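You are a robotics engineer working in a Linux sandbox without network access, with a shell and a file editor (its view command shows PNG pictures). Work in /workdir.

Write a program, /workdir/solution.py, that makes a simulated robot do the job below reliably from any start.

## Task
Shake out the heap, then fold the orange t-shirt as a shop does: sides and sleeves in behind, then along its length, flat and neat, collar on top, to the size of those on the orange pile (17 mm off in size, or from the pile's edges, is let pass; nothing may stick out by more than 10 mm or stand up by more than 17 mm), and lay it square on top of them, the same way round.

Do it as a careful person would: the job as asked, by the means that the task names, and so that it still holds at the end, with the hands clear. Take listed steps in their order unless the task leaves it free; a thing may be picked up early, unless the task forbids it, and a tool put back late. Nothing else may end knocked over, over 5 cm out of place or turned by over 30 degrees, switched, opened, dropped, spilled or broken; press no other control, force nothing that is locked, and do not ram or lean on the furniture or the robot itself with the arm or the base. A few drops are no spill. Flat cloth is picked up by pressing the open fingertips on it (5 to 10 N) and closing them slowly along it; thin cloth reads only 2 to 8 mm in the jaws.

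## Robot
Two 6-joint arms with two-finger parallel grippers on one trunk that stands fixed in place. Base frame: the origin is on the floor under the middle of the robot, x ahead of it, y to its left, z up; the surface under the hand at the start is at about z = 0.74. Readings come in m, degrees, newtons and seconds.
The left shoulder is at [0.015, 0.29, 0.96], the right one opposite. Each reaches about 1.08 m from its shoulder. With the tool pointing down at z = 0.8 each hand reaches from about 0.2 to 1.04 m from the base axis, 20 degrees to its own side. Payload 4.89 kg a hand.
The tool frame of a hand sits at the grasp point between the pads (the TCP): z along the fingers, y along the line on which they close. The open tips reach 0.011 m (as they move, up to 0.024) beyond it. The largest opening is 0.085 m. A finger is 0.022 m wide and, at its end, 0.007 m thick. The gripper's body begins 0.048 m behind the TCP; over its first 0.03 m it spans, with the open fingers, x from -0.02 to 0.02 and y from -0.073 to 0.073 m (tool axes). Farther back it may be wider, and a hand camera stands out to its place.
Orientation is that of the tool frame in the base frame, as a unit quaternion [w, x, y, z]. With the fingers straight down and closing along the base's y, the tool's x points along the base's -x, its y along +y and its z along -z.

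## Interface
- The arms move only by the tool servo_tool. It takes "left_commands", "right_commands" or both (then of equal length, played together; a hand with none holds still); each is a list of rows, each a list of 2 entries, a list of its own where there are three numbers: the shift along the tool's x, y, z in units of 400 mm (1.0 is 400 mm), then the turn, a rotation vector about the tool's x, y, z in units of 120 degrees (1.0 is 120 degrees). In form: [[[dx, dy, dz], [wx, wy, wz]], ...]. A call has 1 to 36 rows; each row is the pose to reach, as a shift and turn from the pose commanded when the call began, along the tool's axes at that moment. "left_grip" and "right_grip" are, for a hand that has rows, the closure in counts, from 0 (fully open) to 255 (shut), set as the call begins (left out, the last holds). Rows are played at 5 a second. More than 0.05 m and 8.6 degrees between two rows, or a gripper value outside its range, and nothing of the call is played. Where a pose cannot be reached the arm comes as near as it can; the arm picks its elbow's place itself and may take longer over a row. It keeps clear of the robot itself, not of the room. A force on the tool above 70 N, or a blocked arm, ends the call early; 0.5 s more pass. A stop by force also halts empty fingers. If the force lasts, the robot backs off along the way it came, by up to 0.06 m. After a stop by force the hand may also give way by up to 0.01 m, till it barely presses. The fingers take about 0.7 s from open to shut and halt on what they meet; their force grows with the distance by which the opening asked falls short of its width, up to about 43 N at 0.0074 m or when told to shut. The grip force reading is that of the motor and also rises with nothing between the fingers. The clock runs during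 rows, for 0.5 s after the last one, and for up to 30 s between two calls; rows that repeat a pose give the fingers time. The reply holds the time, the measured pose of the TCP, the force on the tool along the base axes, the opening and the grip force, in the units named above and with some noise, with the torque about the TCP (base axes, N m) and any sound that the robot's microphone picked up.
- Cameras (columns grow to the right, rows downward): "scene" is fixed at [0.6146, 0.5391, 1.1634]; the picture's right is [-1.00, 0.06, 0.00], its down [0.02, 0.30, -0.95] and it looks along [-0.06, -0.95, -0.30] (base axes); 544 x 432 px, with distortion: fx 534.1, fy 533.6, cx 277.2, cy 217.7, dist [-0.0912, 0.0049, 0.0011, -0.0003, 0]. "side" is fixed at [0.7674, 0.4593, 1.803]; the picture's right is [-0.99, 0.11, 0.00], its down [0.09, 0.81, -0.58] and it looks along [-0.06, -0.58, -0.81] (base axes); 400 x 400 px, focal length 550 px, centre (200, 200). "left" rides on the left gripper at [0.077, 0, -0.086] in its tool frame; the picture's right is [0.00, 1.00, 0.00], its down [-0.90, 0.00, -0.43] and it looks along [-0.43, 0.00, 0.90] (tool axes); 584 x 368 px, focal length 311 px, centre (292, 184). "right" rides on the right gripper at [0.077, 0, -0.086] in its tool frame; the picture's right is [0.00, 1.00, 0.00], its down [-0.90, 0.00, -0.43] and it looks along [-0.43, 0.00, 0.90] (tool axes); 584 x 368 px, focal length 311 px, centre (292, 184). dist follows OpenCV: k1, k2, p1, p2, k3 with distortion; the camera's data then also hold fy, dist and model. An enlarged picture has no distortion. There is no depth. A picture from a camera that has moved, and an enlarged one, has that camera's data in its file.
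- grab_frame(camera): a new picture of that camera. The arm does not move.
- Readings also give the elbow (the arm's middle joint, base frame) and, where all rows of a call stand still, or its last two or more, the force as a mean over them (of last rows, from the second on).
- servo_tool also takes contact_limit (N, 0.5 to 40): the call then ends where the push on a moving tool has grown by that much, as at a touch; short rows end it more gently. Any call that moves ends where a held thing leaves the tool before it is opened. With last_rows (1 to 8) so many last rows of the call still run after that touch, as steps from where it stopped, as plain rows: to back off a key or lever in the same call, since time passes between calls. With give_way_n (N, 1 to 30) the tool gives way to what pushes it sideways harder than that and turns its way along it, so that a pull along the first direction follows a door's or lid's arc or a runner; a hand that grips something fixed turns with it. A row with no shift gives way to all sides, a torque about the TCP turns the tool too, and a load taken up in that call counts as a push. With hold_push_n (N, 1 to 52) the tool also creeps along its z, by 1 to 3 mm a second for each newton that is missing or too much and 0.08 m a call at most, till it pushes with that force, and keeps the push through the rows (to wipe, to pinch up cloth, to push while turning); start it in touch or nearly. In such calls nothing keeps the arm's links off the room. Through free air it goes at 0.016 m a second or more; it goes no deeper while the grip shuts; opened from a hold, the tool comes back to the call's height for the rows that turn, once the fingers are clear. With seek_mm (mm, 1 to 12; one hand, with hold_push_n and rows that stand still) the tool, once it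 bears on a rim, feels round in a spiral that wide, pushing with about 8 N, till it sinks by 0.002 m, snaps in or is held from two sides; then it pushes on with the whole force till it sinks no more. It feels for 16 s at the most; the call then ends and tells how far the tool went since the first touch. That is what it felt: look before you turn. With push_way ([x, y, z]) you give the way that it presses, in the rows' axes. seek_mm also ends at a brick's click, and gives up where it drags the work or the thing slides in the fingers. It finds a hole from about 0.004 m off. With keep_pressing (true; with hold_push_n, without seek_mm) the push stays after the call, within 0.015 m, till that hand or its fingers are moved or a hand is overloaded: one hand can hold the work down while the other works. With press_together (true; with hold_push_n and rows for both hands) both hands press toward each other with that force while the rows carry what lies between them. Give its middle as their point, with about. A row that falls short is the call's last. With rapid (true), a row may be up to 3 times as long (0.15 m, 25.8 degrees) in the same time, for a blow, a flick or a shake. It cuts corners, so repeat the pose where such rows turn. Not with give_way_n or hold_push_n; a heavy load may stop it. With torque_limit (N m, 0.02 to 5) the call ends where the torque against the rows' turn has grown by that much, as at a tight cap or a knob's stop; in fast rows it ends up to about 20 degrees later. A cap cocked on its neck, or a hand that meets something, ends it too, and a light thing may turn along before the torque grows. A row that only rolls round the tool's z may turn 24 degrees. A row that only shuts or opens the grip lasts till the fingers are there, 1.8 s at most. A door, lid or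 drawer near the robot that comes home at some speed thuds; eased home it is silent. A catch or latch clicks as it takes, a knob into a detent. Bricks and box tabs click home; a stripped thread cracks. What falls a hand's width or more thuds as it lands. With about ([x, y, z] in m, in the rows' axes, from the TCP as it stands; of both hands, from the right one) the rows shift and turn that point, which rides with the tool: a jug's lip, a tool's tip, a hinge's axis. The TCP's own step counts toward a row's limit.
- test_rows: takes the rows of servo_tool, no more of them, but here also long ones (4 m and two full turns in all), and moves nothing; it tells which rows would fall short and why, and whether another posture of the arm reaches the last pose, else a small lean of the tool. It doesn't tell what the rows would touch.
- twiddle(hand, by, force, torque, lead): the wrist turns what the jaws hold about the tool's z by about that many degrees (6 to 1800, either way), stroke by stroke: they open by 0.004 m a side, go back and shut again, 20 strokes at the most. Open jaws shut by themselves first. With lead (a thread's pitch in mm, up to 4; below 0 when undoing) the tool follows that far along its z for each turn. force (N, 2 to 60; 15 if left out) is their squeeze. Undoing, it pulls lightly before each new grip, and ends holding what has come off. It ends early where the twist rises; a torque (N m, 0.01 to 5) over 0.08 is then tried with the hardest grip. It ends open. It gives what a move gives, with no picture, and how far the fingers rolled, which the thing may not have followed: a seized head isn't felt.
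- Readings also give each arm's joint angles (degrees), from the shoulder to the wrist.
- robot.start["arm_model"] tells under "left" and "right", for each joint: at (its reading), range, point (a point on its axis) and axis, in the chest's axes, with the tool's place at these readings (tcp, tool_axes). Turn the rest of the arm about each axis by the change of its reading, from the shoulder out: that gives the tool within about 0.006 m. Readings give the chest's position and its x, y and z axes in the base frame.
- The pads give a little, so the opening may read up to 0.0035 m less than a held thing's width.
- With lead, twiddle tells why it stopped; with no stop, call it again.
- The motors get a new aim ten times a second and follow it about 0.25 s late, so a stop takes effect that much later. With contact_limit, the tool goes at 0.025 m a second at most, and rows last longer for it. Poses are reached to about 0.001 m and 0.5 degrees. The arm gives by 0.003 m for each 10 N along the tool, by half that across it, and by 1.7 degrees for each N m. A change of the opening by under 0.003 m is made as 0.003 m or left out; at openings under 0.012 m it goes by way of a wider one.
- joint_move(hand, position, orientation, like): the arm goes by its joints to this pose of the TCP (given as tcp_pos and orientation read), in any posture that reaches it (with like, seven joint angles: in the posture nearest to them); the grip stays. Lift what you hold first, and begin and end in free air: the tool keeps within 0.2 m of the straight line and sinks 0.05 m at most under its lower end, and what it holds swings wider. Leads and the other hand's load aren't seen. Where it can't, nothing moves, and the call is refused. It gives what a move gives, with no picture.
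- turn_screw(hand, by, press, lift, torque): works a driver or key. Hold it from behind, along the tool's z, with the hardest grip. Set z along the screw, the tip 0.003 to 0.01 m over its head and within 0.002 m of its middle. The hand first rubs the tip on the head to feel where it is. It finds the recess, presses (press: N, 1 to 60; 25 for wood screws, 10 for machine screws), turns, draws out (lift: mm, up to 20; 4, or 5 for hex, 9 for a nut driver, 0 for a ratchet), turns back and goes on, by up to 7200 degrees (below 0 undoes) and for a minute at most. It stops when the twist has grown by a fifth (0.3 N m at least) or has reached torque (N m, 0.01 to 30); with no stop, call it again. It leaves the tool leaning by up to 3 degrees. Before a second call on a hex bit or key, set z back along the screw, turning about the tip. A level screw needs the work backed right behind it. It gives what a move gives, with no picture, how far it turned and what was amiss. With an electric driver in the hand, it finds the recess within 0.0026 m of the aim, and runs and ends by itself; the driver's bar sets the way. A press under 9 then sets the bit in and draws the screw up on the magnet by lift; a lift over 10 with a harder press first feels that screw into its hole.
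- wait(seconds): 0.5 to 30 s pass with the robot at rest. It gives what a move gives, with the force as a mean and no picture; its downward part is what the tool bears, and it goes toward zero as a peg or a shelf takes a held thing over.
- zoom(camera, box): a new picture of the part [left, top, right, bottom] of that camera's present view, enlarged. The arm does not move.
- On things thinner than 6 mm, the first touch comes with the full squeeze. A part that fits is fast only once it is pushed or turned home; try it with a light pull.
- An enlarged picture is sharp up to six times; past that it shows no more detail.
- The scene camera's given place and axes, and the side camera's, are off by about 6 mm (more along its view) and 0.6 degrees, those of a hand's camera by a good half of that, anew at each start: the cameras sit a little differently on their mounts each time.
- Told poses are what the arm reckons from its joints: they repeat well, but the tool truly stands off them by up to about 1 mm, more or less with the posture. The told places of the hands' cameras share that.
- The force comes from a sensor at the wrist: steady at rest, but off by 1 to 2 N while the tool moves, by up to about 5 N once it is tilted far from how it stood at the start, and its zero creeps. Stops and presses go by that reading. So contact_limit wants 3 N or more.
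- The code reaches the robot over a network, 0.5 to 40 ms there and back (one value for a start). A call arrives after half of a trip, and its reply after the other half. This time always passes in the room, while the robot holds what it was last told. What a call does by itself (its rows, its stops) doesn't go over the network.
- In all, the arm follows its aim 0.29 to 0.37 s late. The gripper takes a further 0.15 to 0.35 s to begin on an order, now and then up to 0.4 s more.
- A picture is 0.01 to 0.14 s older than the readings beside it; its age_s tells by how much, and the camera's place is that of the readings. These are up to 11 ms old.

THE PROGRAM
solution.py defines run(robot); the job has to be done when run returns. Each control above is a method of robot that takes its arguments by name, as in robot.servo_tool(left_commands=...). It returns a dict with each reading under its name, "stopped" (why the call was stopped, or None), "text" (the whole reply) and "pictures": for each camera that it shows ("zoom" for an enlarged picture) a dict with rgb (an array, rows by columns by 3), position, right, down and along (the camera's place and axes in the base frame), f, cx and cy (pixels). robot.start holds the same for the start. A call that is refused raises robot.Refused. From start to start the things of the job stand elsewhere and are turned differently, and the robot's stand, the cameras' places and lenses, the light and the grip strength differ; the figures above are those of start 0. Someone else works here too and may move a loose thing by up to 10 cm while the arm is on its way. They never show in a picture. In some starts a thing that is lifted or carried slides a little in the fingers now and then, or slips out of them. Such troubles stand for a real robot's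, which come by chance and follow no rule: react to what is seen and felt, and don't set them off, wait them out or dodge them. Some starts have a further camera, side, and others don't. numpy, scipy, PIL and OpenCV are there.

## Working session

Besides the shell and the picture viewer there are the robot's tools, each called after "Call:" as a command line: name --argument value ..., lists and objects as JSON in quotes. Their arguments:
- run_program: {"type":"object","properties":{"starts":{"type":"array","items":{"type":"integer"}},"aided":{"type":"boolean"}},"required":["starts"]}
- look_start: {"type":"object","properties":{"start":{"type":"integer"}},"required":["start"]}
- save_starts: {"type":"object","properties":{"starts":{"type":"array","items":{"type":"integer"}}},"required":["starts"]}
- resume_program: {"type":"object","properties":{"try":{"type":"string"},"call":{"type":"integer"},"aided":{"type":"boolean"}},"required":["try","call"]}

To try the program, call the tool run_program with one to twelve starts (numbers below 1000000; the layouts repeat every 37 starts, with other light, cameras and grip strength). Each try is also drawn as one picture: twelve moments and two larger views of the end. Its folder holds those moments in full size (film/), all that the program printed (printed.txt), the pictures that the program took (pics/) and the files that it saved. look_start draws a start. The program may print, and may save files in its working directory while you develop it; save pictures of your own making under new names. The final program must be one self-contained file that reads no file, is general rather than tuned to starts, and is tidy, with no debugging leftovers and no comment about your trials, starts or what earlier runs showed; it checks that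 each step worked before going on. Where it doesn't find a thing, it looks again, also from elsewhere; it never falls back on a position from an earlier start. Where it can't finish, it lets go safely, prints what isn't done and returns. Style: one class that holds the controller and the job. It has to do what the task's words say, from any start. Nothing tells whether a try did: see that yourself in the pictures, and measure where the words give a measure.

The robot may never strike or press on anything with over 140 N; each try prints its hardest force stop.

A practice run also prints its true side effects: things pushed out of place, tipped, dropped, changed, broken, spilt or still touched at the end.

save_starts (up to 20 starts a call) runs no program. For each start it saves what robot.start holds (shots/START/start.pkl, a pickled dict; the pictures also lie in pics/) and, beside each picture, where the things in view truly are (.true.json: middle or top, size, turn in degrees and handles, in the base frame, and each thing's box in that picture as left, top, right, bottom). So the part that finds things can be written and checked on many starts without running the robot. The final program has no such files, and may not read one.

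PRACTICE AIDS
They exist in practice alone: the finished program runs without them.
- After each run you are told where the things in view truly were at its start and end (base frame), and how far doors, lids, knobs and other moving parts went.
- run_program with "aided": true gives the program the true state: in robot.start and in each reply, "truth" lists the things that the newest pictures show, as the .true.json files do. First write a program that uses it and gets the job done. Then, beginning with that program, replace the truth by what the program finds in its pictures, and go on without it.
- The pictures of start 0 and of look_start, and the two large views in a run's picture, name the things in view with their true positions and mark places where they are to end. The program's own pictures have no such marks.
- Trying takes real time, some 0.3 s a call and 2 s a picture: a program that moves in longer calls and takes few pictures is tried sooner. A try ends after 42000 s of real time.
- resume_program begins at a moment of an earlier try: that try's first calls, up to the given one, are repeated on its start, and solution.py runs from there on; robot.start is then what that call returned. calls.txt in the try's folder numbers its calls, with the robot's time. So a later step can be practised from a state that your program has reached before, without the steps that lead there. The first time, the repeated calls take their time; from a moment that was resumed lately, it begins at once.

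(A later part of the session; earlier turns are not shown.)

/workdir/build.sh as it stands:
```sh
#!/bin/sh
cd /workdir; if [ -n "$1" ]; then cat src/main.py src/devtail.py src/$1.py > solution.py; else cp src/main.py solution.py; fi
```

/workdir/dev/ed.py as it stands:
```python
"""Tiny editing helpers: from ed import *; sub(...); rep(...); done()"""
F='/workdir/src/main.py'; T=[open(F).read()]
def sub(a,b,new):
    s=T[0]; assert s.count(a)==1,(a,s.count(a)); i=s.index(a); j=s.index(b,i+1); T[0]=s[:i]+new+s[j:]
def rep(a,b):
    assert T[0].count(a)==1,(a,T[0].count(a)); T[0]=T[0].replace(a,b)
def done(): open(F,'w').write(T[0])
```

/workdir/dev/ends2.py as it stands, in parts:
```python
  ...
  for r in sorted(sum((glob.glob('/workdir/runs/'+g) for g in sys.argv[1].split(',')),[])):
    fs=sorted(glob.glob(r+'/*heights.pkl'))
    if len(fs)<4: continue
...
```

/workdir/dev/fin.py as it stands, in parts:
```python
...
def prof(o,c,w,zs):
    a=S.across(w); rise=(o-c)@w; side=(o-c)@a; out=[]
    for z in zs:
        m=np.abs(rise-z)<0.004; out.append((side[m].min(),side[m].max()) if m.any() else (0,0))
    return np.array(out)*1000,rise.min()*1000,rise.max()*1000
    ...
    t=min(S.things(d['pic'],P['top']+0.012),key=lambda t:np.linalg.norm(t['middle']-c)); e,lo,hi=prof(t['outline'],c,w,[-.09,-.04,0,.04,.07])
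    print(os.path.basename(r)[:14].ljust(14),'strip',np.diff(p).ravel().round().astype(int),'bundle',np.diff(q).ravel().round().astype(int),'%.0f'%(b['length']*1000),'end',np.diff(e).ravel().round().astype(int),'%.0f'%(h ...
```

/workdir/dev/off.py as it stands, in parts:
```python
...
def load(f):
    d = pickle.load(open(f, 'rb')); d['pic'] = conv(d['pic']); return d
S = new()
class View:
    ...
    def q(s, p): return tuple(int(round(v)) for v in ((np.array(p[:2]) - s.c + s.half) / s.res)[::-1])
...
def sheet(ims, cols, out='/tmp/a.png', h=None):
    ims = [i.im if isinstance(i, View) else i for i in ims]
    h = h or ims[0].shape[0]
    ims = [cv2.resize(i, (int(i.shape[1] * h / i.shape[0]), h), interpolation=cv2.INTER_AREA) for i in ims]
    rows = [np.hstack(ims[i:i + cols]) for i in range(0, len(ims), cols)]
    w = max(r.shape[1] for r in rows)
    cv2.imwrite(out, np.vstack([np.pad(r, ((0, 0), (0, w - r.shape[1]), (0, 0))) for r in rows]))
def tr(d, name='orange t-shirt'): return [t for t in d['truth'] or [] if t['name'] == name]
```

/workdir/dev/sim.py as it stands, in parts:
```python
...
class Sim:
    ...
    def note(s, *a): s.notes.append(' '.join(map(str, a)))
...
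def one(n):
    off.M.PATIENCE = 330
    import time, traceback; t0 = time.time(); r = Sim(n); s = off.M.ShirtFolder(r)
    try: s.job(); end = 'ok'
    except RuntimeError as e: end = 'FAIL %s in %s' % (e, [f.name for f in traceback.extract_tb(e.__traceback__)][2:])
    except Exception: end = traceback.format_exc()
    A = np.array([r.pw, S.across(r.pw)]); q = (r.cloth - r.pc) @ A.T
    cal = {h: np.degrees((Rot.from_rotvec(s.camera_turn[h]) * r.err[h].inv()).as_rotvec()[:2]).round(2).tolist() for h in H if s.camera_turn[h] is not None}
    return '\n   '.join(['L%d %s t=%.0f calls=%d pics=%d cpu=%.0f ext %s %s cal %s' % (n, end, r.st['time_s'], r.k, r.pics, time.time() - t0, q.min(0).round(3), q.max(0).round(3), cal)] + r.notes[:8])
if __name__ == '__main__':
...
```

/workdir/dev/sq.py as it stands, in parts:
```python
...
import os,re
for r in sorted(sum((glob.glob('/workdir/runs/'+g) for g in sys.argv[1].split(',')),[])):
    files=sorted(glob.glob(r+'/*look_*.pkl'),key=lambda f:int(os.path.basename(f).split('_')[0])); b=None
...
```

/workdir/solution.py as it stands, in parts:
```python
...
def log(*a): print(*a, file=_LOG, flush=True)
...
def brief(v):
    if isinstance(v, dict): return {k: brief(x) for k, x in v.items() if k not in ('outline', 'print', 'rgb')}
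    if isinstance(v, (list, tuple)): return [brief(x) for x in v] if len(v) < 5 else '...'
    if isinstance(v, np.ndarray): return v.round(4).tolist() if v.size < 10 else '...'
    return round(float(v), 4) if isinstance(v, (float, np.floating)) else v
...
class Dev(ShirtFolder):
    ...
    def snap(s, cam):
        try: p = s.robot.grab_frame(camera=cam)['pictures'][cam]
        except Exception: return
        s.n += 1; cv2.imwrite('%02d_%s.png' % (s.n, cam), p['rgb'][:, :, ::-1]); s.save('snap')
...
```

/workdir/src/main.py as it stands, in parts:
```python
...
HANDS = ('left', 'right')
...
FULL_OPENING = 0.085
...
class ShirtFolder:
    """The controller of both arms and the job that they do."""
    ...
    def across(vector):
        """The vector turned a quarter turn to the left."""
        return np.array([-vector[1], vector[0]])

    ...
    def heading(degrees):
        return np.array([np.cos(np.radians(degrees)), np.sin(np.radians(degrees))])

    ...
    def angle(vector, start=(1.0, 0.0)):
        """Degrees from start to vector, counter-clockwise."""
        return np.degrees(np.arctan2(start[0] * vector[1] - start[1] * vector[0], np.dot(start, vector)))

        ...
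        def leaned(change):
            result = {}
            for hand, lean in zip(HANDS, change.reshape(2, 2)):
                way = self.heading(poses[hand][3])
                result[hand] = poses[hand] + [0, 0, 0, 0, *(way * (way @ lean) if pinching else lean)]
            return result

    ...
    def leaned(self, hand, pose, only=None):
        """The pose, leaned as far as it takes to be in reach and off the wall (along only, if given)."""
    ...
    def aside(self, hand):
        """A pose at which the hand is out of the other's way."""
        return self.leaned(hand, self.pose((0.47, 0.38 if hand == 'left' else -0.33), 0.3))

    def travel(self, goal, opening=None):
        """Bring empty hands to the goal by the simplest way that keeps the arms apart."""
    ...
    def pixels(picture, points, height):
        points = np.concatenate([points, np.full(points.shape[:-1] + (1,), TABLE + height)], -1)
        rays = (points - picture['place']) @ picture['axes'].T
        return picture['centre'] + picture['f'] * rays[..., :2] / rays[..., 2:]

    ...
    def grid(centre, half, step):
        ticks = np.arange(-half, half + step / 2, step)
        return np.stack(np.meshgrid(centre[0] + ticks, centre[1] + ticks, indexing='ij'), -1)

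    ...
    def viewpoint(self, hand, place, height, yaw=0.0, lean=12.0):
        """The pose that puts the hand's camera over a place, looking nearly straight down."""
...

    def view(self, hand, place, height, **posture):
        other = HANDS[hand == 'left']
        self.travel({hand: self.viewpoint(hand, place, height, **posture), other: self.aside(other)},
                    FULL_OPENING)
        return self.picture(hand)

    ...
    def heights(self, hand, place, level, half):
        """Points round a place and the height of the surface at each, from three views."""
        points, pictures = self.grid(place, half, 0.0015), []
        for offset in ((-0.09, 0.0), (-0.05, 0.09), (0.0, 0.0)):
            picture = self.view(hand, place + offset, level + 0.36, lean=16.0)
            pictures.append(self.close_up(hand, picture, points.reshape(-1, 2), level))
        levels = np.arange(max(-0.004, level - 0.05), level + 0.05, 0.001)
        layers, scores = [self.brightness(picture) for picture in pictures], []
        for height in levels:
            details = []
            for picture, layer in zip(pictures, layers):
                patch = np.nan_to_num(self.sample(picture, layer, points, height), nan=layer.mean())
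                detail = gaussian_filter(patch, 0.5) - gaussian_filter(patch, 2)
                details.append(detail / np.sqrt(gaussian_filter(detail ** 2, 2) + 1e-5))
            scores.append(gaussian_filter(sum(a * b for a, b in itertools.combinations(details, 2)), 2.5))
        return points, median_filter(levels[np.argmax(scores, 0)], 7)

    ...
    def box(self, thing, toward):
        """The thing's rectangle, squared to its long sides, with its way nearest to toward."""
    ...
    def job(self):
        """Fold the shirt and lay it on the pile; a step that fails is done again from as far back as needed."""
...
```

```bash
cd /workdir; python3 - <<'EOF'
s=open('dev/sim.py').read()
s=s.replace("    try: s.job(); end = 'ok'","""    bw = s.bundle_way
    def spy(*a):
        p = bw(*a); r.note('lay hands', len(p[0]), 'room %.0f' % (1e3 * min(map(s.room, p))) if len(p[0]) == 2 else '', 'leans', [[int(np.linalg.norm(q[h][4:])) for q in p] for h in p[0]]); return p
    s.bundle_way = spy
    try: s.job(); end = 'ok'""")
s=s.replace("r.notes[:8])","r.notes[:8]).replace('\\n   lay',' lay')")
open('dev/sim.py','w').write(s)
EOF
nproc; OMP_NUM_THREADS=1 timeout 575 python3 dev/sim.py > /tmp/sim.txt; sed 's/calls=.*cpu=[0-9]*//; s/cal {.*}//' /tmp/sim.txt | cut -c1-200
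```

```text
2
L0 ok t=188  ext [-0.111 -0.084] [0.113 0.083]  lay hands 2 room 31 leans [[23, 23, 23, 23, 23, 23, 23], [13, 13, 13, 13, 13, 17, 17]]
L1 ok t=184  ext [-0.111 -0.084] [0.113 0.084]  lay hands 2 room 61 leans [[24, 24, 24, 24, 24, 24, 24], [14, 14, 14, 14, 14, 14, 14]]
L2 ok t=182  ext [-0.111 -0.083] [0.113 0.084]  lay hands 2 room 43 leans [[24, 24, 24, 24, 24, 24, 24], [14, 14, 12, 14, 14, 14, 14]]
L3 ok t=181  ext [-0.112 -0.083] [0.113 0.085]  lay hands 2 room 61 leans [[24, 24, 24, 24, 24, 24, 24], [14, 14, 14, 14, 14, 14, 14]]
L4 ok t=183  ext [-0.112 -0.084] [0.112 0.087]  lay hands 2 room 47 leans [[24, 24, 24, 34, 24, 24, 24], [14, 14, 14, 14, 14, 14, 14]]
L5 ok t=185  ext [-0.112 -0.084] [0.112 0.082]  lay hands 2 room 16 leans [[24, 24, 24, 25, 24, 24, 24], [13, 13, 13, 27, 21, 13, 13]]
L6 ok t=182  ext [-0.111 -0.086] [0.115 0.09 ]  lay hands 2 room 42 leans [[24, 24, 24, 39, 24, 24, 24], [13, 13, 13, 25, 13, 13, 13]]
L7 ok t=189  ext [-0.111 -0.084] [0.113 0.083]  lay hands 2 room 39 leans [[24, 24, 24, 50, 27, 24, 24], [13, 13, 13, 13, 13, 13, 13]]
L8 ok t=187  ext [-0.112 -0.085] [0.112 0.085]  lay hands 1  leans [[0, 0, 0, 0, 0, 0, 0]]
L9 ok t=186  ext [-0.112 -0.086] [0.113 0.084]  lay hands 2 room 20 leans [[24, 24, 24, 25, 24, 24, 24], [14, 14, 14, 14, 14, 15, 15]]
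L10 ok t=184  ext [-0.112 -0.083] [0.111 0.085]  lay hands 2 room 21 leans [[24, 24, 24, 25, 24, 24, 24], [14, 14, 14, 14, 14, 17, 19]]
L11 ok t=191  ext [-0.111 -0.084] [0.112 0.085]  lay hands 2 room 39 leans [[24, 24, 24, 24, 24, 24, 24], [14, 14, 14, 14, 15, 17, 17]]
L12 ok t=187  ext [-0.111 -0.083] [0.113 0.086] 
   tight 27 open_out>shake_out>pinch [0.008 0.091 0.035 0.205] [ 0.7  -0.23  0.82] [ 0.87 -0.35  0.82] lay hands 2 room 43 leans [[24, 24, 24, 42, 24, 24, 24], [14, 14, 14, 14, 14, 14, 14]]
L13 ok t=185  ext [-0.112 -0.084] [0.112 0.083]  lay hands 2 room 34 leans [[24, 24, 24, 61, 34, 24, 24], [14, 14, 14, 19, 15, 14, 14]]
   tight 141 put_on_pile>move_bundle [0.004 0.062 0.061 0.055] [ 0.8  -0.35  1.05] [ 0.79 -0.49  1.06]
L14 FAIL the shirt lies on the pile, but not square and flat in ['put_on_pile'] t=240  ext [-0.11  -0.087] [0.114 0.085]  lay hands 2 room 18 leans [[24, 24, 24, 37, 25, 24, 24], [14, 14, 14, 35, 27, 
L15 ok t=184  ext [-0.112 -0.083] [0.113 0.085]  lay hands 2 room 49 leans [[24, 24, 24, 27, 24, 24, 24], [14, 14, 14, 17, 17, 15, 14]]
L16 ok t=195  ext [-0.11  -0.083] [0.114 0.086]  lay hands 2 room 20 leans [[24, 24, 24, 40, 25, 26, 28], [13, 13, 13, 17, 21, 23, 25]]
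L17 ok t=185  ext [-0.112 -0.083] [0.112 0.087]  lay hands 2 room 48 leans [[23, 23, 23, 29, 23, 23, 23], [14, 14, 14, 14, 14, 14, 14]]
L18 ok t=182  ext [-0.111 -0.084] [0.113 0.084]  lay hands 2 room 44 leans [[24, 24, 24, 24, 24, 24, 24], [14, 14, 14, 14, 14, 14, 14]]
L19 ok t=188  ext [-0.111 -0.083] [0.112 0.084]  lay hands 2 room 19 leans [[26, 26, 26, 27, 27, 30, 33], [11, 11, 11, 11, 11, 18, 21]]
L20 ok t=185  ext [-0.112 -0.084] [0.113 0.086]  lay hands 2 room 14 leans [[24, 24, 24, 24, 24, 24, 24], [14, 14, 14, 14, 14, 14, 14]]
L21 ok t=184  ext [-0.111 -0.085] [0.114 0.088] 
   tight 27 open_out>shake_out>pinch [0.008 0.084 0.052 0.148] [ 0.71 -0.24  0.82] [ 0.88 -0.36  0.82] lay hands 2 room 50 leans [[24, 24, 24, 25, 24, 24, 24], [13, 13, 13, 13, 13, 13, 13]]
L22 ok t=184  ext [-0.111 -0.085] [0.114 0.085]  lay hands 2 room 36 leans [[23, 23, 23, 23, 23, 23, 23], [13, 13, 13, 13, 13, 13, 13]]
L23 ok t=186  ext [-0.111 -0.083] [0.112 0.084]  lay hands 2 room 60 leans [[24, 24, 24, 24, 24, 24, 24], [14, 14, 14, 14, 14, 14, 14]]
L24 ok t=182  ext [-0.112 -0.085] [0.114 0.086]  lay hands 2 room 59 leans [[24, 24, 24, 24, 24, 24, 24], [14, 14, 14, 14, 14, 14, 14]]
L25 ok t=186  ext [-0.112 -0.084] [0.112 0.083]  lay hands 2 room 37 leans [[24, 24, 24, 24, 24, 24, 24], [14, 14, 14, 14, 14, 17, 17]]
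L26 ok t=187  ext [-0.112 -0.086] [0.113 0.085]  lay hands 2 room 20 leans [[25, 25, 25, 30, 26, 33, 33], [12, 12, 12, 13, 12, 6, 7]]
L27 ok t=184  ext [-0.112 -0.083] [0.113 0.086]  lay hands 2 room 61 leans [[24, 24, 24, 24, 24, 24, 24], [14, 14, 14, 14, 14, 14, 14]]
L28 ok t=184  ext [-0.112 -0.084] [0.112 0.083]  lay hands 2 room 48 leans [[24, 24, 24, 24, 24, 24, 24], [14, 14, 14, 17, 15, 14, 14]]
L29 ok t=193  ext [-0.111 -0.083] [0.112 0.082]  lay hands 2 room 19 leans [[27, 27, 27, 28, 28, 32, 35], [11, 11, 11, 11, 11, 19, 21]]
L30 ok t=191  ext [-0.112 -0.085] [0.111 0.086]  lay hands 2 room 19 leans [[25, 25, 25, 27, 26, 32, 45], [11, 11, 11, 11, 11, 23, 23]]
L31 ok t=182  ext [-0.112 -0.083] [0.112 0.085]  lay hands 2 room 59 leans [[24, 24, 24, 24, 24, 24, 24], [14, 14, 14, 14, 14, 14, 14]]
L32 ok t=196  ext [-0.111 -0.083] [0.113 0.085]  lay hands 2 room 20 leans [[23, 23, 23, 49, 31, 31, 31], [13, 13, 13, 29, 29, 30, 31]]
L33 ok t=185  ext [-0.112 -0.083] [0.112 0.085]  lay hands 2 room 43 leans [[24, 24, 24, 31, 24, 24, 24], [14, 14, 14, 14, 14, 14, 14]]
```

```bash
cd /workdir; cat > /tmp/l14.py <<'EOF'
import sys; sys.path.insert(0,'/workdir/dev')
from sim import *
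r=Sim(int(sys.argv[1])); s=off.M.ShirtFolder(r); off.M.PATIENCE=330
H0=s.heights; ims=[]
cu=s.close_up
def c2(*a):
    p=cu(*a); c2.l.append(p); return p
c2.l=[]; s.close_up=c2
def h(*a):
    p,z=H0(*a)
    if a[-1]>0.1:
        print([q['place'].round(3) for q in c2.l[-3:]], s.pile['centre'], s.pile['top'])
        own=s.own(s.pile,p); inner=(np.abs(own)<[.098,.06]).all(-1); print(np.percentile(z[inner]-s.pile['top'],[1,50,95,99]))
        im=cv2.applyColorMap(np.clip((z-0.0)*2550,0,255).astype(np.uint8),cv2.COLORMAP_JET); im[~inner]//=2
        off.sheet([cv2.resize(im,(400,400))]+[q['rgb'][:,:,::-1] for q in c2.l[-3:]],4); raise SystemExit
    return p,z
s.heights=h; s.job()
EOF
python3 /tmp/l14.py 14; OMP_NUM_THREADS=1 timeout 300 python3 dev/sim.py 34 35 36 | sed 's/calls=.*cpu=[0-9]*//; s/cal {.*}//'
```

```text
[array([ 0.418, -0.425,  1.152]), array([ 0.458, -0.347,  1.156]), array([ 0.508, -0.425,  1.152])] [ 0.5084329  -0.43714473] 0.036000000000000004
[-0.027  0.02   0.059  0.066]
L34 ok t=183  ext [-0.111 -0.086] [0.113 0.088]  lay hands 2 room 17 leans [[25, 25, 25, 25, 25, 25, 28], [12, 12, 12, 14, 12, 12, 10]]
L35 ok t=181  ext [-0.112 -0.085] [0.112 0.085]  lay hands 2 room 61 leans [[24, 24, 24, 24, 24, 24, 24], [14, 14, 14, 14, 14, 14, 14]]
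L36 ok t=185  ext [-0.111 -0.083] [0.113 0.083]  lay hands 2 room 38 leans [[24, 24, 24, 34, 24, 24, 24], [13, 13, 13, 13, 13, 13, 13]]
```

View /tmp/a.png

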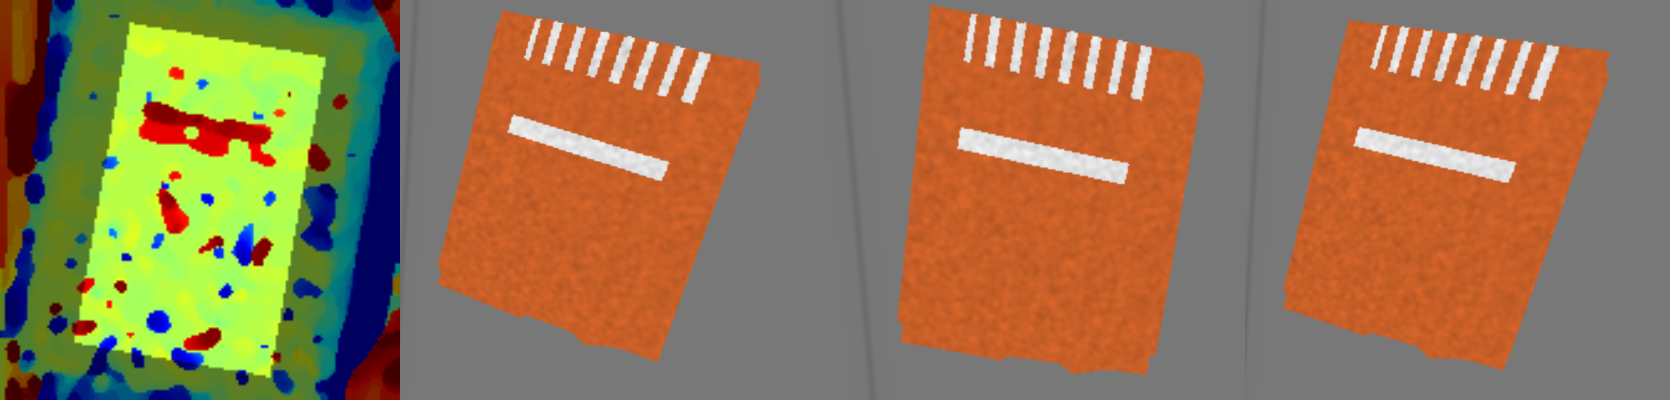

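```bash
cd /workdir; cat > dev/hm.py <<'EOF'
import sys; sys.path.insert(0,'/workdir/dev')
from off import *
import os
from scipy.ndimage import median_filter
ims=[]
for r in sorted(sum((glob.glob('/workdir/runs/'+g) for g in sys.argv[1].split(',')),[])):
    for f in sorted(glob.glob(r+'/*heights.pkl')):
        d=load(f); p,z=d['result']; P=d['pile']
        if len(z)<100 or 'way' not in P: continue
        own=S.own(P,p); inner=(np.abs(own)<[.098,.06]).all(-1); rise=median_filter(z,11)-P['top']; q=np.percentile(rise[inner],[50,95,99])*1e3
        T=[round((t['top_z']-.782)*1e3) for t in tr(d)]
        im=cv2.applyColorMap(np.clip((rise+0.0)*255/0.06,0,255).astype(np.uint8),cv2.COLORMAP_JET); im[~inner]=im[~inner]*0.6
        im=cv2.resize(im,(230,230),interpolation=0); cv2.putText(im,os.path.basename(r)[2:].replace('start','')+' '+os.path.basename(f)[:2],(3,14),0,0.5,(255,255,255)); cv2.putText(im,'%.0f %.0f %.0f true %s'%(*q,T),(3,224),0,0.5,(255,255,255)); ims.append(im)
sheet(ims,8)
EOF
python3 dev/hm.py '013_*,014_*'
```

```text
(no output)
```

View /tmp/a.png

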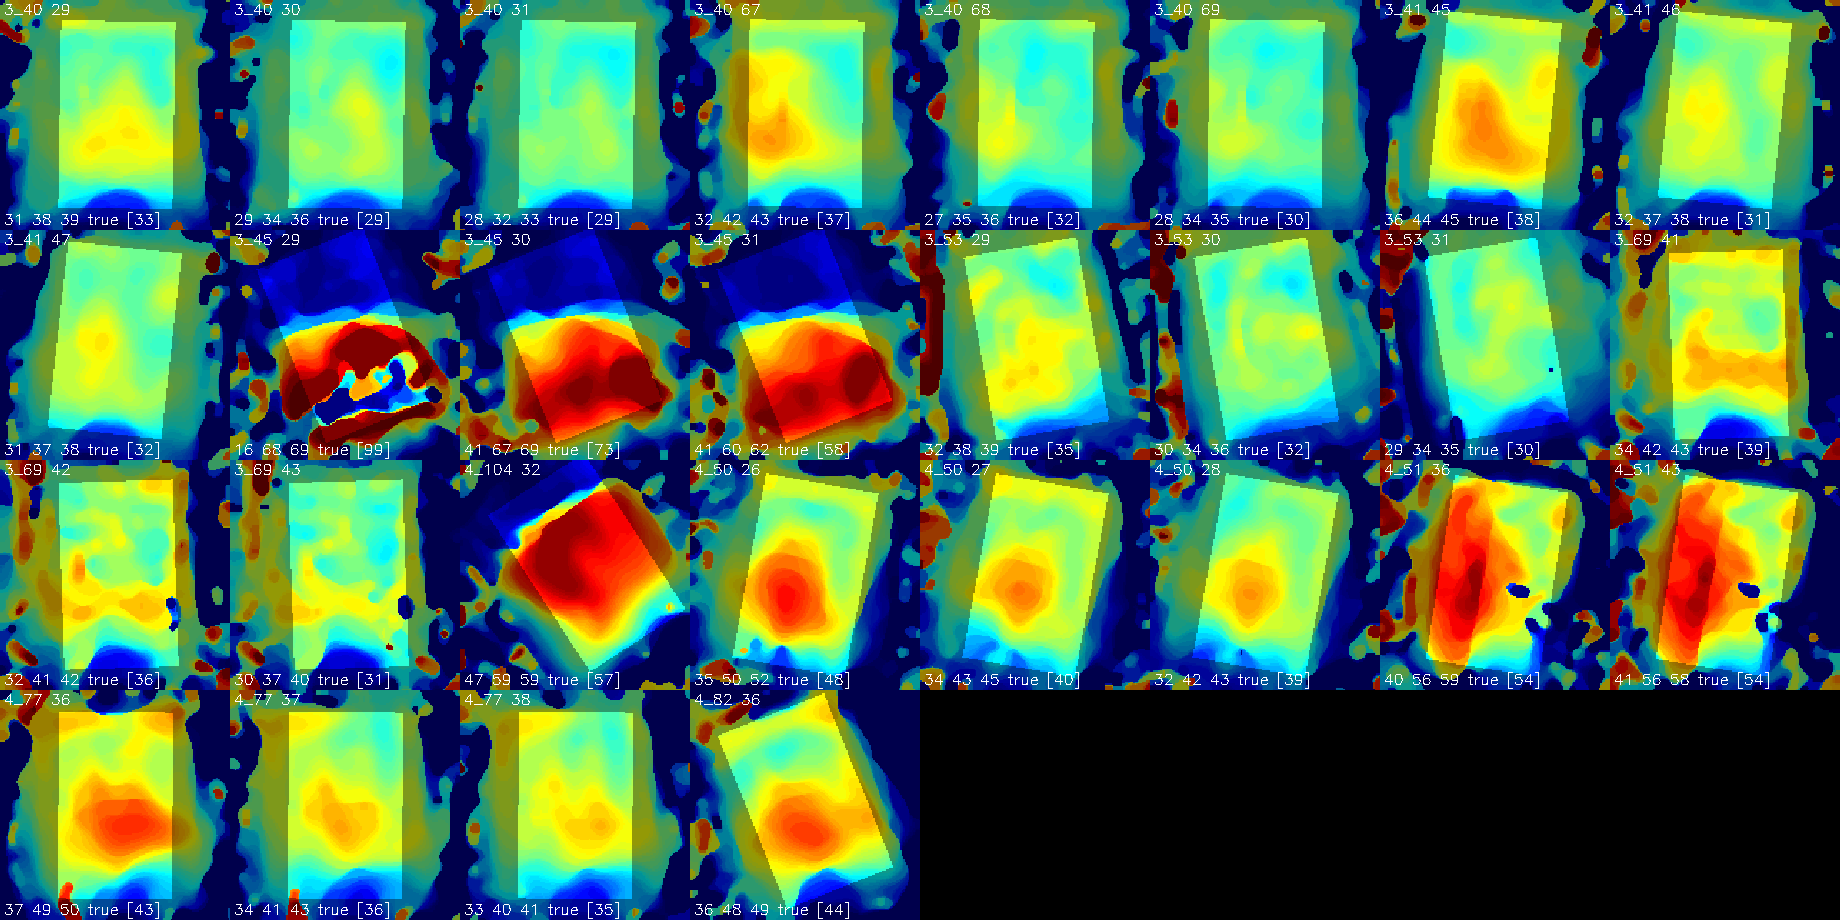

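```bash
cd /workdir; PYTHONPATH=dev python3 - <<'EOF'
from ed import *
rep('''    def view(self, hand, place, height, **posture):
        other = HANDS[hand == 'left']
        self.travel({hand: self.viewpoint(hand, place, height, **posture), other: self.aside(other)},
                    FULL_OPENING)
''','''    def view(self, hand, place, height, shift=(0.0, 0.0), **posture):
        """A picture from over a place, or from beside that with the camera turned the same way."""
        pose, other = self.viewpoint(hand, place, height, **posture) + [*shift, 0, 0, 0, 0], HANDS[hand == 'left']
        self.travel({hand: self.leaned(hand, pose), other: self.aside(other)}, FULL_OPENING)
''')
rep('''        for offset in ((-0.09, 0.0), (-0.05, 0.09), (0.0, 0.0)):
            picture = self.view(hand, place + offset, level + 0.36, lean=16.0)
''','''        for shift in ((-0.09, 0.0), (-0.05, 0.09), (0.0, 0.0)):
            picture = self.view(hand, place, level + 0.36, shift, lean=16.0)
''')
done()
EOF
python3 /tmp/l14.py 14; python3 /tmp/l14.py 32; python3 /tmp/l14.py 30
cat > src/x5.py <<'EOF'
PATIENCE = 420
class X(Dev):
    def pat(s, *a):
        super().pat(*a); s.picture('right'); log('pat', [(t['centre'], t.get('top_z')) for t in s.robot.truth or []])
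def run(robot):
    s = X(robot); s.run(); log('pile', brief(s.pile), brief(s.camera_turn)); s.snap('scene')
EOF
./build.sh x5; python3 -c "import ast;ast.parse(open('solution.py').read())"; python3 -m pyflakes src/main.py 2>&1 | head
```

```text
[array([ 0.418, -0.425,  1.152]), array([ 0.458, -0.335,  1.152]), array([ 0.508, -0.425,  1.152])] [ 0.5084329  -0.43714473] 0.036000000000000004
[0.018 0.019 0.02  0.021]
[array([ 0.449, -0.492,  1.151]), array([ 0.489, -0.402,  1.151]), array([ 0.539, -0.492,  1.151])] [ 0.53940855 -0.50794486] 0.036000000000000004
[0.018 0.019 0.02  0.02 ]
[array([ 0.406, -0.385,  1.155]), array([ 0.446, -0.295,  1.155]), array([ 0.496, -0.385,  1.155])] [ 0.49654631 -0.39275303] 0.036000000000000004
[0.018 0.019 0.02  0.02 ]
python3.13: No module named pyflakes
```

Call:
run_program --starts '[15,17,18,19,20,21,22,23,24,25,27,28]' --aided true

```text
start 15: the program ran to its end; ended at 257 s after 196 calls; force stops 0; side effects: none; picture: runs/015_start15/film.png
truly, at the start (base frame, m): orange t-shirt middle [0.76, -0.195, 0.772], its own corners (two of the hem, then the upper outer ends) [[0.682, -0.208, 0.741], [0.753, -0.192, 0.741], [0.819, -0.289, 0.741], [0.698, -0.124, 0.741]], the middle of its top edge [0.846, -0.21, 0.745], 21% lying open; folded orange t-shirt middle [0.512, -0.4, 0.771], turned -89.0 degrees; folded orange t-shirt middle [0.522, -0.396, 0.75], turned -92.0 degrees
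truly, at the end (base frame, m): orange t-shirt middle [0.506, -0.401, 0.795], its own corners (two of the hem, then the upper outer ends) [[0.58, -0.374, 0.787], [0.582, -0.431, 0.789], [0.515, -0.469, 0.795], [0.518, -0.403, 0.793]], the middle of its top edge [0.619, -0.393, 0.783], 27% lying open; folded orange t-shirt middle [0.512, -0.4, 0.771], turned -89.0 degrees; folded orange t-shirt middle [0.522, -0.396, 0.75], turned -92.0 degrees

start 17: the program ran to its end; ended at 454 s after 284 calls; force stops 0; side effects: none; picture: runs/015_start17/film.png
truly, at the start (base frame, m): orange t-shirt middle [0.822, -0.318, 0.772], its own corners (two of the hem, then the upper outer ends) [[0.744, -0.333, 0.741], [0.815, -0.315, 0.741], [0.884, -0.409, 0.741], [0.757, -0.249, 0.741]], the middle of its top edge [0.908, -0.329, 0.745], 20% lying open; folded orange t-shirt middle [0.475, -0.385, 0.771], turned -107.0 degrees; folded orange t-shirt middle [0.484, -0.383, 0.75], turned -109.0 degrees
truly, at the end (base frame, m): orange t-shirt middle [0.699, 0.073, 0.75], its own corners (two of the hem, then the upper outer ends) [[0.607, -0.148, 0.754], [0.772, -0.124, 0.742], [0.688, 0.197, 0.746], [0.53, 0.198, 0.749]], the middle of its top edge [0.756, 0.229, 0.763], 58% lying open; folded orange t-shirt middle [0.475, -0.385, 0.771], turned -107.0 degrees; folded orange t-shirt middle [0.484, -0.383, 0.75], turned -109.0 degrees; air nozzle middle [0.715, 0.61, 0.775], turned -90.0 degrees
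Not done: the shirt does not come to lie flat.

start 18: the program ran to its end; ended at 467 s after 315 calls; force stops 0; side effects: none; picture: runs/015_start18/film.png
truly, at the start (base frame, m): orange t-shirt middle [0.734, -0.123, 0.772], its own corners (two of the hem, then the upper outer ends) [[0.657, -0.143, 0.741], [0.727, -0.121, 0.741], [0.802, -0.21, 0.741], [0.665, -0.059, 0.741]], the middle of its top edge [0.821, -0.128, 0.745], 21% lying open; folded orange t-shirt middle [0.41, -0.26, 0.771], turned -85.0 degrees; folded orange t-shirt middle [0.422, -0.253, 0.75], turned -88.0 degrees
truly, at the end (base frame, m): orange t-shirt middle [0.402, -0.268, 0.794], its own corners (two of the hem, then the upper outer ends) [[0.489, -0.239, 0.785], [0.483, -0.277, 0.792], [0.428, -0.279, 0.788], [0.409, -0.195, 0.795]], the middle of its top edge [0.512, -0.258, 0.783], 27% lying open; folded orange t-shirt middle [0.41, -0.26, 0.771], turned -85.0 degrees; folded orange t-shirt middle [0.422, -0.253, 0.75], turned -88.0 degrees

start 19: the program ran to its end; ended at 256 s after 188 calls; force stops 0; side effects: none; picture: runs/015_start19/film.png
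truly, at the start (base frame, m): orange t-shirt middle [0.782, -0.188, 0.772], its own corners (two of the hem, then the upper outer ends) [[0.703, -0.179, 0.741], [0.776, -0.184, 0.741], [0.813, -0.294, 0.741], [0.741, -0.103, 0.741]], the middle of its top edge [0.86, -0.225, 0.745], 20% lying open; folded orange t-shirt middle [0.548, -0.4, 0.771], turned -60.0 degrees; folded orange t-shirt middle [0.554, -0.395, 0.75], turned -62.0 degrees
truly, at the end (base frame, m): orange t-shirt middle [0.534, -0.405, 0.794], its own corners (two of the hem, then the upper outer ends) [[0.596, -0.327, 0.785], [0.615, -0.367, 0.79], [0.583, -0.46, 0.787], [0.549, -0.405, 0.79]], the middle of its top edge [0.625, -0.358, 0.784], 26% lying open; folded orange t-shirt middle [0.548, -0.4, 0.771], turned -60.0 degrees; folded orange t-shirt middle [0.554, -0.395, 0.75], turned -62.0 degrees

start 20: the program ran to its end; ended at 241 s after 178 calls; force stops 0; side effects: none; picture: runs/015_start20/film.png
truly, at the start (base frame, m): orange t-shirt middle [0.787, -0.314, 0.772], its own corners (two of the hem, then the upper outer ends) [[0.707, -0.315, 0.741], [0.78, -0.311, 0.741], [0.831, -0.415, 0.741], [0.735, -0.235, 0.741]], the middle of its top edge [0.869, -0.341, 0.745], 21% lying open; folded orange t-shirt middle [0.491, -0.434, 0.771], turned -62.0 degrees; folded orange t-shirt middle [0.497, -0.43, 0.75], turned -65.0 degrees
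truly, at the end (base frame, m): orange t-shirt middle [0.482, -0.441, 0.794], its own corners (two of the hem, then the upper outer ends) [[0.541, -0.391, 0.795], [0.573, -0.418, 0.788], [0.522, -0.505, 0.799], [0.493, -0.436, 0.787]], the middle of its top edge [0.575, -0.397, 0.783], 26% lying open; folded orange t-shirt middle [0.491, -0.434, 0.771], turned -62.0 degrees; folded orange t-shirt middle [0.497, -0.43, 0.75], turned -65.0 degrees

start 21: the program ran to its end; ended at 281 s after 197 calls; force stops 0; side effects: none; picture: runs/015_start21/film.png
truly, at the start (base frame, m): orange t-shirt middle [0.799, -0.293, 0.772], its own corners (two of the hem, then the upper outer ends) [[0.728, -0.328, 0.741], [0.792, -0.292, 0.741], [0.883, -0.364, 0.741], [0.718, -0.244, 0.741]], the middle of its top edge [0.885, -0.281, 0.745], 20% lying open; folded orange t-shirt middle [0.427, -0.369, 0.771], turned -115.0 degrees; folded orange t-shirt middle [0.436, -0.365, 0.75], turned -118.0 degrees
truly, at the end (base frame, m): orange t-shirt middle [0.416, -0.367, 0.795], its own corners (two of the hem, then the upper outer ends) [[0.518, -0.381, 0.788], [0.484, -0.437, 0.79], [0.381, -0.417, 0.794], [0.424, -0.356, 0.787]], the middle of its top edge [0.509, -0.417, 0.783], 27% lying open; folded orange t-shirt middle [0.427, -0.37, 0.771], turned -115.0 degrees; folded orange t-shirt middle [0.436, -0.365, 0.75], turned -118.0 degrees

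start 22: the program ran to its end; ended at 249 s after 180 calls; force stops 0; side effects: none; picture: runs/015_start22/film.png
truly, at the start (base frame, m): orange t-shirt middle [0.748, -0.104, 0.772], its own corners (two of the hem, then the upper outer ends) [[0.669, -0.112, 0.741], [0.741, -0.101, 0.741], [0.8, -0.201, 0.741], [0.69, -0.029, 0.741]], the middle of its top edge [0.832, -0.124, 0.745], 21% lying open; folded orange t-shirt middle [0.382, -0.396, 0.771], turned -77.0 degrees; folded orange t-shirt middle [0.392, -0.384, 0.75], turned -80.0 degrees
truly, at the end (base frame, m): orange t-shirt middle [0.373, -0.401, 0.794], its own corners (two of the hem, then the upper outer ends) [[0.458, -0.356, 0.796], [0.462, -0.43, 0.786], [0.424, -0.44, 0.79], [0.355, -0.36, 0.793]], the middle of its top edge [0.479, -0.365, 0.783], 27% lying open; folded orange t-shirt middle [0.382, -0.396, 0.771], turned -77.0 degrees; folded orange t-shirt middle [0.392, -0.384, 0.75], turned -80.0 degrees

start 23: the program ran to its end; ended at 245 s after 179 calls; force stops 0; side effects: none; picture: runs/015_start23/film.png
truly, at the start (base frame, m): orange t-shirt middle [0.814, -0.317, 0.772], its own corners (two of the hem, then the upper outer ends) [[0.735, -0.311, 0.741], [0.808, -0.312, 0.741], [0.851, -0.421, 0.741], [0.77, -0.233, 0.741]], the middle of its top edge [0.894, -0.35, 0.745], 21% lying open; folded orange t-shirt middle [0.46, -0.397, 0.771], turned -90.0 degrees; folded orange t-shirt middle [0.47, -0.394, 0.75], turned -93.0 degrees
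truly, at the end (base frame, m): orange t-shirt middle [0.452, -0.399, 0.794], its own corners (two of the hem, then the upper outer ends) [[0.529, -0.39, 0.783], [0.529, -0.442, 0.792], [0.476, -0.47, 0.797], [0.459, -0.403, 0.793]], the middle of its top edge [0.57, -0.392, 0.783], 26% lying open; folded orange t-shirt middle [0.46, -0.397, 0.771], turned -90.0 degrees; folded orange t-shirt middle [0.47, -0.394, 0.75], turned -93.0 degrees

start 24: the program ran to its end; ended at 247 s after 183 calls; force stops 0; side effects: none; picture: runs/015_start24/film.png
truly, at the start (base frame, m): orange t-shirt middle [0.718, -0.179, 0.772], its own corners (two of the hem, then the upper outer ends) [[0.639, -0.18, 0.741], [0.712, -0.175, 0.741], [0.764, -0.279, 0.741], [0.666, -0.1, 0.741]], the middle of its top edge [0.801, -0.205, 0.745], 20% lying open; folded orange t-shirt middle [0.357, -0.352, 0.771], turned -85.0 degrees; folded orange t-shirt middle [0.369, -0.344, 0.75], turned -87.0 degrees
truly, at the end (base frame, m): orange t-shirt middle [0.348, -0.349, 0.795], its own corners (two of the hem, then the upper outer ends) [[0.432, -0.307, 0.788], [0.443, -0.355, 0.788], [0.377, -0.416, 0.795], [0.343, -0.305, 0.791]], the middle of its top edge [0.457, -0.325, 0.784], 26% lying open; folded orange t-shirt middle [0.357, -0.352, 0.771], turned -85.0 degrees; folded orange t-shirt middle [0.369, -0.344, 0.75], turned -87.0 degrees

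start 25: the program ran to its end; ended at 246 s after 183 calls; force stops 0; side effects: none; picture: runs/015_start25/film.png
truly, at the start (base frame, m): orange t-shirt middle [0.813, -0.193, 0.772], its own corners (two of the hem, then the upper outer ends) [[0.736, -0.212, 0.741], [0.806, -0.191, 0.741], [0.88, -0.281, 0.741], [0.745, -0.128, 0.741]], the middle of its top edge [0.9, -0.2, 0.745], 21% lying open; folded orange t-shirt middle [0.495, -0.371, 0.771], turned -72.0 degrees; folded orange t-shirt middle [0.504, -0.36, 0.75], turned -75.0 degrees
truly, at the end (base frame, m): orange t-shirt middle [0.483, -0.377, 0.796], its own corners (two of the hem, then the upper outer ends) [[0.571, -0.327, 0.784], [0.571, -0.383, 0.789], [0.5, -0.403, 0.803], [0.492, -0.356, 0.801]], the middle of its top edge [0.582, -0.351, 0.783], 25% lying open; folded orange t-shirt middle [0.495, -0.371, 0.771], turned -72.0 degrees; folded orange t-shirt middle [0.504, -0.36, 0.75], turned -75.0 degrees

start 27: the program ran to its end; ended at 247 s after 182 calls; force stops 0; side effects: none; picture: runs/015_start27/film.png
truly, at the start (base frame, m): orange t-shirt middle [0.8, -0.174, 0.772], its own corners (two of the hem, then the upper outer ends) [[0.72, -0.172, 0.741], [0.793, -0.17, 0.741], [0.842, -0.276, 0.741], [0.751, -0.093, 0.741]], the middle of its top edge [0.882, -0.202, 0.745], 21% lying open; folded orange t-shirt middle [0.447, -0.36, 0.771], turned -91.0 degrees; folded orange t-shirt middle [0.457, -0.358, 0.75], turned -94.0 degrees
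truly, at the end (base frame, m): orange t-shirt middle [0.435, -0.359, 0.795], its own corners (two of the hem, then the upper outer ends) [[0.525, -0.329, 0.79], [0.524, -0.39, 0.789], [0.435, -0.411, 0.793], [0.446, -0.355, 0.787]], the middle of its top edge [0.546, -0.371, 0.783], 27% lying open; folded orange t-shirt middle [0.447, -0.36, 0.771], turned -91.0 degrees; folded orange t-shirt middle [0.457, -0.358, 0.75], turned -94.0 degrees

start 28: the program ran to its end; ended at 250 s after 181 calls; force stops 0; side effects: none; picture: runs/015_start28/film.png
truly, at the start (base frame, m): orange t-shirt middle [0.752, -0.215, 0.772], its own corners (two of the hem, then the upper outer ends) [[0.676, -0.191, 0.741], [0.747, -0.209, 0.741], [0.764, -0.325, 0.741], [0.728, -0.124, 0.741]], the middle of its top edge [0.823, -0.266, 0.745], 20% lying open; folded orange t-shirt middle [0.461, -0.392, 0.771], turned -91.0 degrees; folded orange t-shirt middle [0.471, -0.391, 0.75], turned -94.0 degrees
truly, at the end (base frame, m): orange t-shirt middle [0.457, -0.394, 0.794], its own corners (two of the hem, then the upper outer ends) [[0.534, -0.387, 0.786], [0.528, -0.424, 0.786], [0.478, -0.459, 0.798], [0.464, -0.361, 0.791]], the middle of its top edge [0.573, -0.39, 0.783], 27% lying open; folded orange t-shirt middle [0.461, -0.392, 0.771], turned -91.0 degrees; folded orange t-shirt middle [0.471, -0.391, 0.75], turned -94.0 degrees
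```

```bash
cd /workdir; python3 dev/sq.py '015_*'; for s in 17 18 21; do echo "=== $s"; grep -E '^= (side_edge|look_at_bundle|move_bundle|lies_square|pat_flat|shake_out|fetch|hang_by_hem|pinch F|fold |fold_sides|lies_flat)|NOT|STOP [^cs]|FORCED' runs/015_start$s/log.txt | cut -c1-110 | head -40; done
cat > dev/ends4.py <<'EOF'
import sys; sys.path.insert(0,'/workdir/dev')
from off import *
from fin import prof
import os
ims=[]
for r in sorted(sum((glob.glob('/workdir/runs/'+g) for g in sys.argv[1].split(',')),[])):
    fs=sorted(glob.glob(r+'/*look_putonpile.pkl'),key=lambda f:int(os.path.basename(f).split('_')[0]))
    if not fs: continue
    f=fs[-1]; d=load(f); P=d['pile']; T=sorted(tr(d,'folded orange t-shirt'),key=lambda t:-t['centre'][2])
    c,w=(np.array(T[0]['centre'][:2]),S.heading(T[0]['yaw']+90)) if T else (P['centre'],P['way'])
    t=d['thing']; e,lo,hi=prof(t['outline'],c,w,[-.09,-.04,0,.04,.07]); b=S.box(t,w)
    print(os.path.basename(r),'w',np.diff(e).ravel().round().astype(int),'| %.0f %.0f  %.0f %.0f'%(lo,hi,e.min(),e.max()),'box %.0f %.0f turn %.1f jut %.0f'%(b['length']*1e3,b['width']*1e3,S.angle(b['way'],w),b['jut']*1e3),'top',[round((q['top_z']-.782)*1e3) for q in tr(d)])
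    A=np.array([w,S.across(w)]); k=0.00066; W=S.grid((0,0),0.145,k)@A+c; n=len(W)//2
    im=cv2.remap(np.ascontiguousarray(d['pic']['rgb'][:,:,::-1]),(S.pixels(d['pic'],W,t['height'])-0.5).astype(np.float32),None,cv2.INTER_LINEAR)
    cv2.rectangle(im,(n-int(.092/k),n-int(.111/k)),(n+int(.092/k),n+int(.111/k)),(255,255,255),1); cv2.putText(im,os.path.basename(r),(4,14),0,0.5,(0,255,0)); ims.append(im)
sheet(ims,4)
EOF
python3 dev/ends4.py '015_*'
```

```text
015_start15 20_ bundle 6 -23 body -23 jut 1
     24_look_putonpile True fold [3. 1.] off 6 jut 2 dl 2 dw 7 emblem 1.06
     28_look_putonpile True fold [3. 2.] off 8 jut 2 dl 8 dw 4 emblem 1.01
015_start17 20_ bundle -10 -4 body -18 jut 14
015_start17 42_ bundle 5 -3 body -17 jut 16
015_start18 48_ bundle 12 -1 body -17 jut 8
     52_look_putonpile True fold [ -3. -11.] off 15 jut 2 dl 3 dw 9 emblem 1.06
     55_look_putonpile True fold [ -2. -12.] off 16 jut 2 dl 6 dw 9 emblem 1.07
015_start19 20_ bundle 8 -11 body -20 jut 4
     24_look_putonpile True fold [-4. -4.] off 12 jut 1 dl -9 dw 7 emblem 0.98
     28_look_putonpile True fold [-5. -3.] off 12 jut 1 dl -2 dw 6 emblem 0.92
015_start20 20_ bundle 1 -10 body -15 jut 4
     24_look_putonpile True fold [-2.  1.] off 1 jut 4 dl -4 dw 1 emblem 1.08
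     28_look_putonpile True fold [-1.  2.] off 2 jut 5 dl 1 dw 1 emblem 1.00
015_start21 23_ bundle -18 -14 body -15 jut 1
     27_look_putonpile True fold [ 0. -3.] off 5 jut 2 dl 0 dw 6 emblem 1.11
     31_look_putonpile True fold [ 1. -4.] off 8 jut 2 dl 6 dw 10 emblem 1.06
015_start22 20_ bundle 5 -4 body -15 jut 4
     24_look_putonpile True fold [ 3. -3.] off 4 jut 5 dl 4 dw 8 emblem 1.10
     28_look_putonpile True fold [ 4. -5.] off 5 jut 3 dl 9 dw 4 emblem 1.11
015_start23 20_ bundle 8 -7 body -13 jut 5
     24_look_putonpile True fold [ 1. -2.] off 6 jut 3 dl 2 dw -7 emblem 1.04
     28_look_putonpile True fold [ 4. -2.] off 8 jut 3 dl 4 dw -8 emblem 0.97
015_start24 20_ bundle -7 -16 body -18 jut 2
     24_look_putonpile True fold [6. 4.] off 6 jut 2 dl -0 dw 1 emblem 1.10
     28_look_putonpile True fold [6. 4.] off 7 jut 2 dl 4 dw 1 emblem 1.03
015_start25 20_ bundle 0 -16 body -15 jut 1
     24_look_putonpile True fold [-3. -2.] off 5 jut 2 dl -11 dw -0 emblem 0.98
     28_look_putonpile True fold [-5. -2.] off 5 jut 2 dl -3 dw 1 emblem 0.95
015_start27 20_ bundle -15 -13 body -18 jut 6
     24_look_putonpile True fold [ 1. -5.] off 6 jut 3 dl 3 dw 4 emblem 1.17
     28_look_putonpile True fold [ 1. -5.] off 6 jut 3 dl 7 dw 6 emblem 1.11
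015_start28 20_ bundle 6 -16 body -18 jut 2
     24_look_putonpile True fold [ 2. -1.] off 12 jut 2 dl 4 dw 4 emblem 1.12
     28_look_putonpile True fold [ 3. -2.] off 14 jut 2 dl 11 dw 6 emblem 1.00
=== 17
= shake_out True
= lies_flat False
= hang_by_hem True
= lies_flat True
= fold True
= side_edge [[0.8035, 0.1232], [-1.0, 0.0055]]
= fold True
= side_edge [[0.8023, -0.0496], [-0.9995, 0.0314]]
= fold_sides {'area': 0.0679, 'middle': [0.5983, 0.0364], 'height': 0.004, 'print area': 0.0, 'emblem': [0.582
= fold True
= look_at_bundle None
= shake_out True
= lies_flat False
= hang_by_hem True
= lies_flat False
= hang_by_hem True
= lies_flat False
= hang_by_hem True
= lies_flat True
= fold True
= side_edge [[0.8113, 0.106], [-0.9998, -0.0188]]
= fold True
= side_edge [[0.8144, -0.0611], [-0.9999, -0.0129]]
= fold_sides {'area': 0.0668, 'middle': [0.6131, 0.0159], 'height': 0.004, 'print area': 0.0, 'emblem': [0.600
= fold True
= look_at_bundle None
= shake_out True
= lies_flat False
= hang_by_hem True
= lies_flat False
= hang_by_hem True
= lies_flat False
= hang_by_hem True
=== 18
= shake_out True
= lies_flat False
= hang_by_hem True
= lies_flat True
= fold True
= side_edge [[0.8062, 0.2049], [-0.9994, -0.036]]
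= fold True
= side_edge [[0.8117, 0.0214], [-0.9999, 0.0163]]
= fold_sides {'area': 0.0675, 'middle': [0.5974, 0.1047], 'height': 0.004, 'print area': 0.0, 'emblem': [0.578
= fold True
= look_at_bundle None
= shake_out False
= shake_out True
= shake_out False
= shake_out True
= shake_out True
= lies_flat False
= hang_by_hem True
= lies_flat True
= fold True
= side_edge [[0.8111, 0.2111], [-0.9999, -0.0108]]
= fold True
= side_edge [[0.8125, 0.0371], [-0.9994, 0.0339]]
= fold_sides {'area': 0.0694, 'middle': [0.6012, 0.1263], 'height': 0.004, 'print area': 0.0, 'emblem': [0.588
= fold True
= look_at_bundle {'area': 0.035, 'middle': [0.7186, 0.1218], 'height': 0.015, 'print area': 0.0057, 'emblem': 
= move_bundle True
= lies_square True
= pat_flat True
= lies_square True
=== 21
= shake_out True
= lies_flat False
= hang_by_hem True
= lies_flat False
= hang_by_hem True
= lies_flat True
= fold True
= side_edge [[0.8045, 0.112], [-1.0, 0.0016]]
= fold True
= side_edge [[0.8043, -0.0525], [-0.9999, 0.0114]]
= fold_sides {'area': 0.0677, 'middle': [0.596, 0.0289], 'height': 0.004, 'print area': 0.0, 'emblem': [0.5807
= fold True
= look_at_bundle {'area': 0.032, 'middle': [0.6976, 0.0289], 'height': 0.015, 'print area': 0.0058, 'emblem': 
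= move_bundle True
= lies_square True
= pat_flat True
= lies_square True
015_start15 w [165 169 179 185 187] | -111 118  -95 92 box 231 187 turn -1.3 jut 2 top [33]
015_start18 w [171 180 186 189 194] | -112 113  -107 87 box 228 194 turn -2.6 jut 2 top [31]
015_start19 w [165 176 184 187 189] | -118 105  -86 103 box 219 191 turn 3.0 jut 1 top [34]
015_start20 w [166 174 181 183 180] | -113 107  -91 92 box 222 186 turn -1.1 jut 5 top [35]
015_start21 w [164 180 188 190 193] | -116 112  -98 95 box 227 194 turn -0.1 jut 2 top [33]
015_start22 w [169 176 181 182 185] | -116 114  -94 91 box 230 188 turn -1.0 jut 3 top [32]
015_start23 w [168 170 174 175 171] | -109 119  -86 89 box 227 176 turn 1.0 jut 3 top [31]
015_start24 w [166 174 181 182 181] | -112 116  -85 99 box 224 184 turn 3.9 jut 2 top [33]
015_start25 w [163 174 180 184 180] | -116 101  -95 89 box 218 185 turn -2.6 jut 2 top [36]
015_start27 w [167 175 183 185 190] | -118 113  -89 101 box 231 191 turn 0.6 jut 3 top [34]
015_start28 w [167 173 181 185 190] | -106 125  -104 90 box 234 190 turn -4.5 jut 2 top [32]
```

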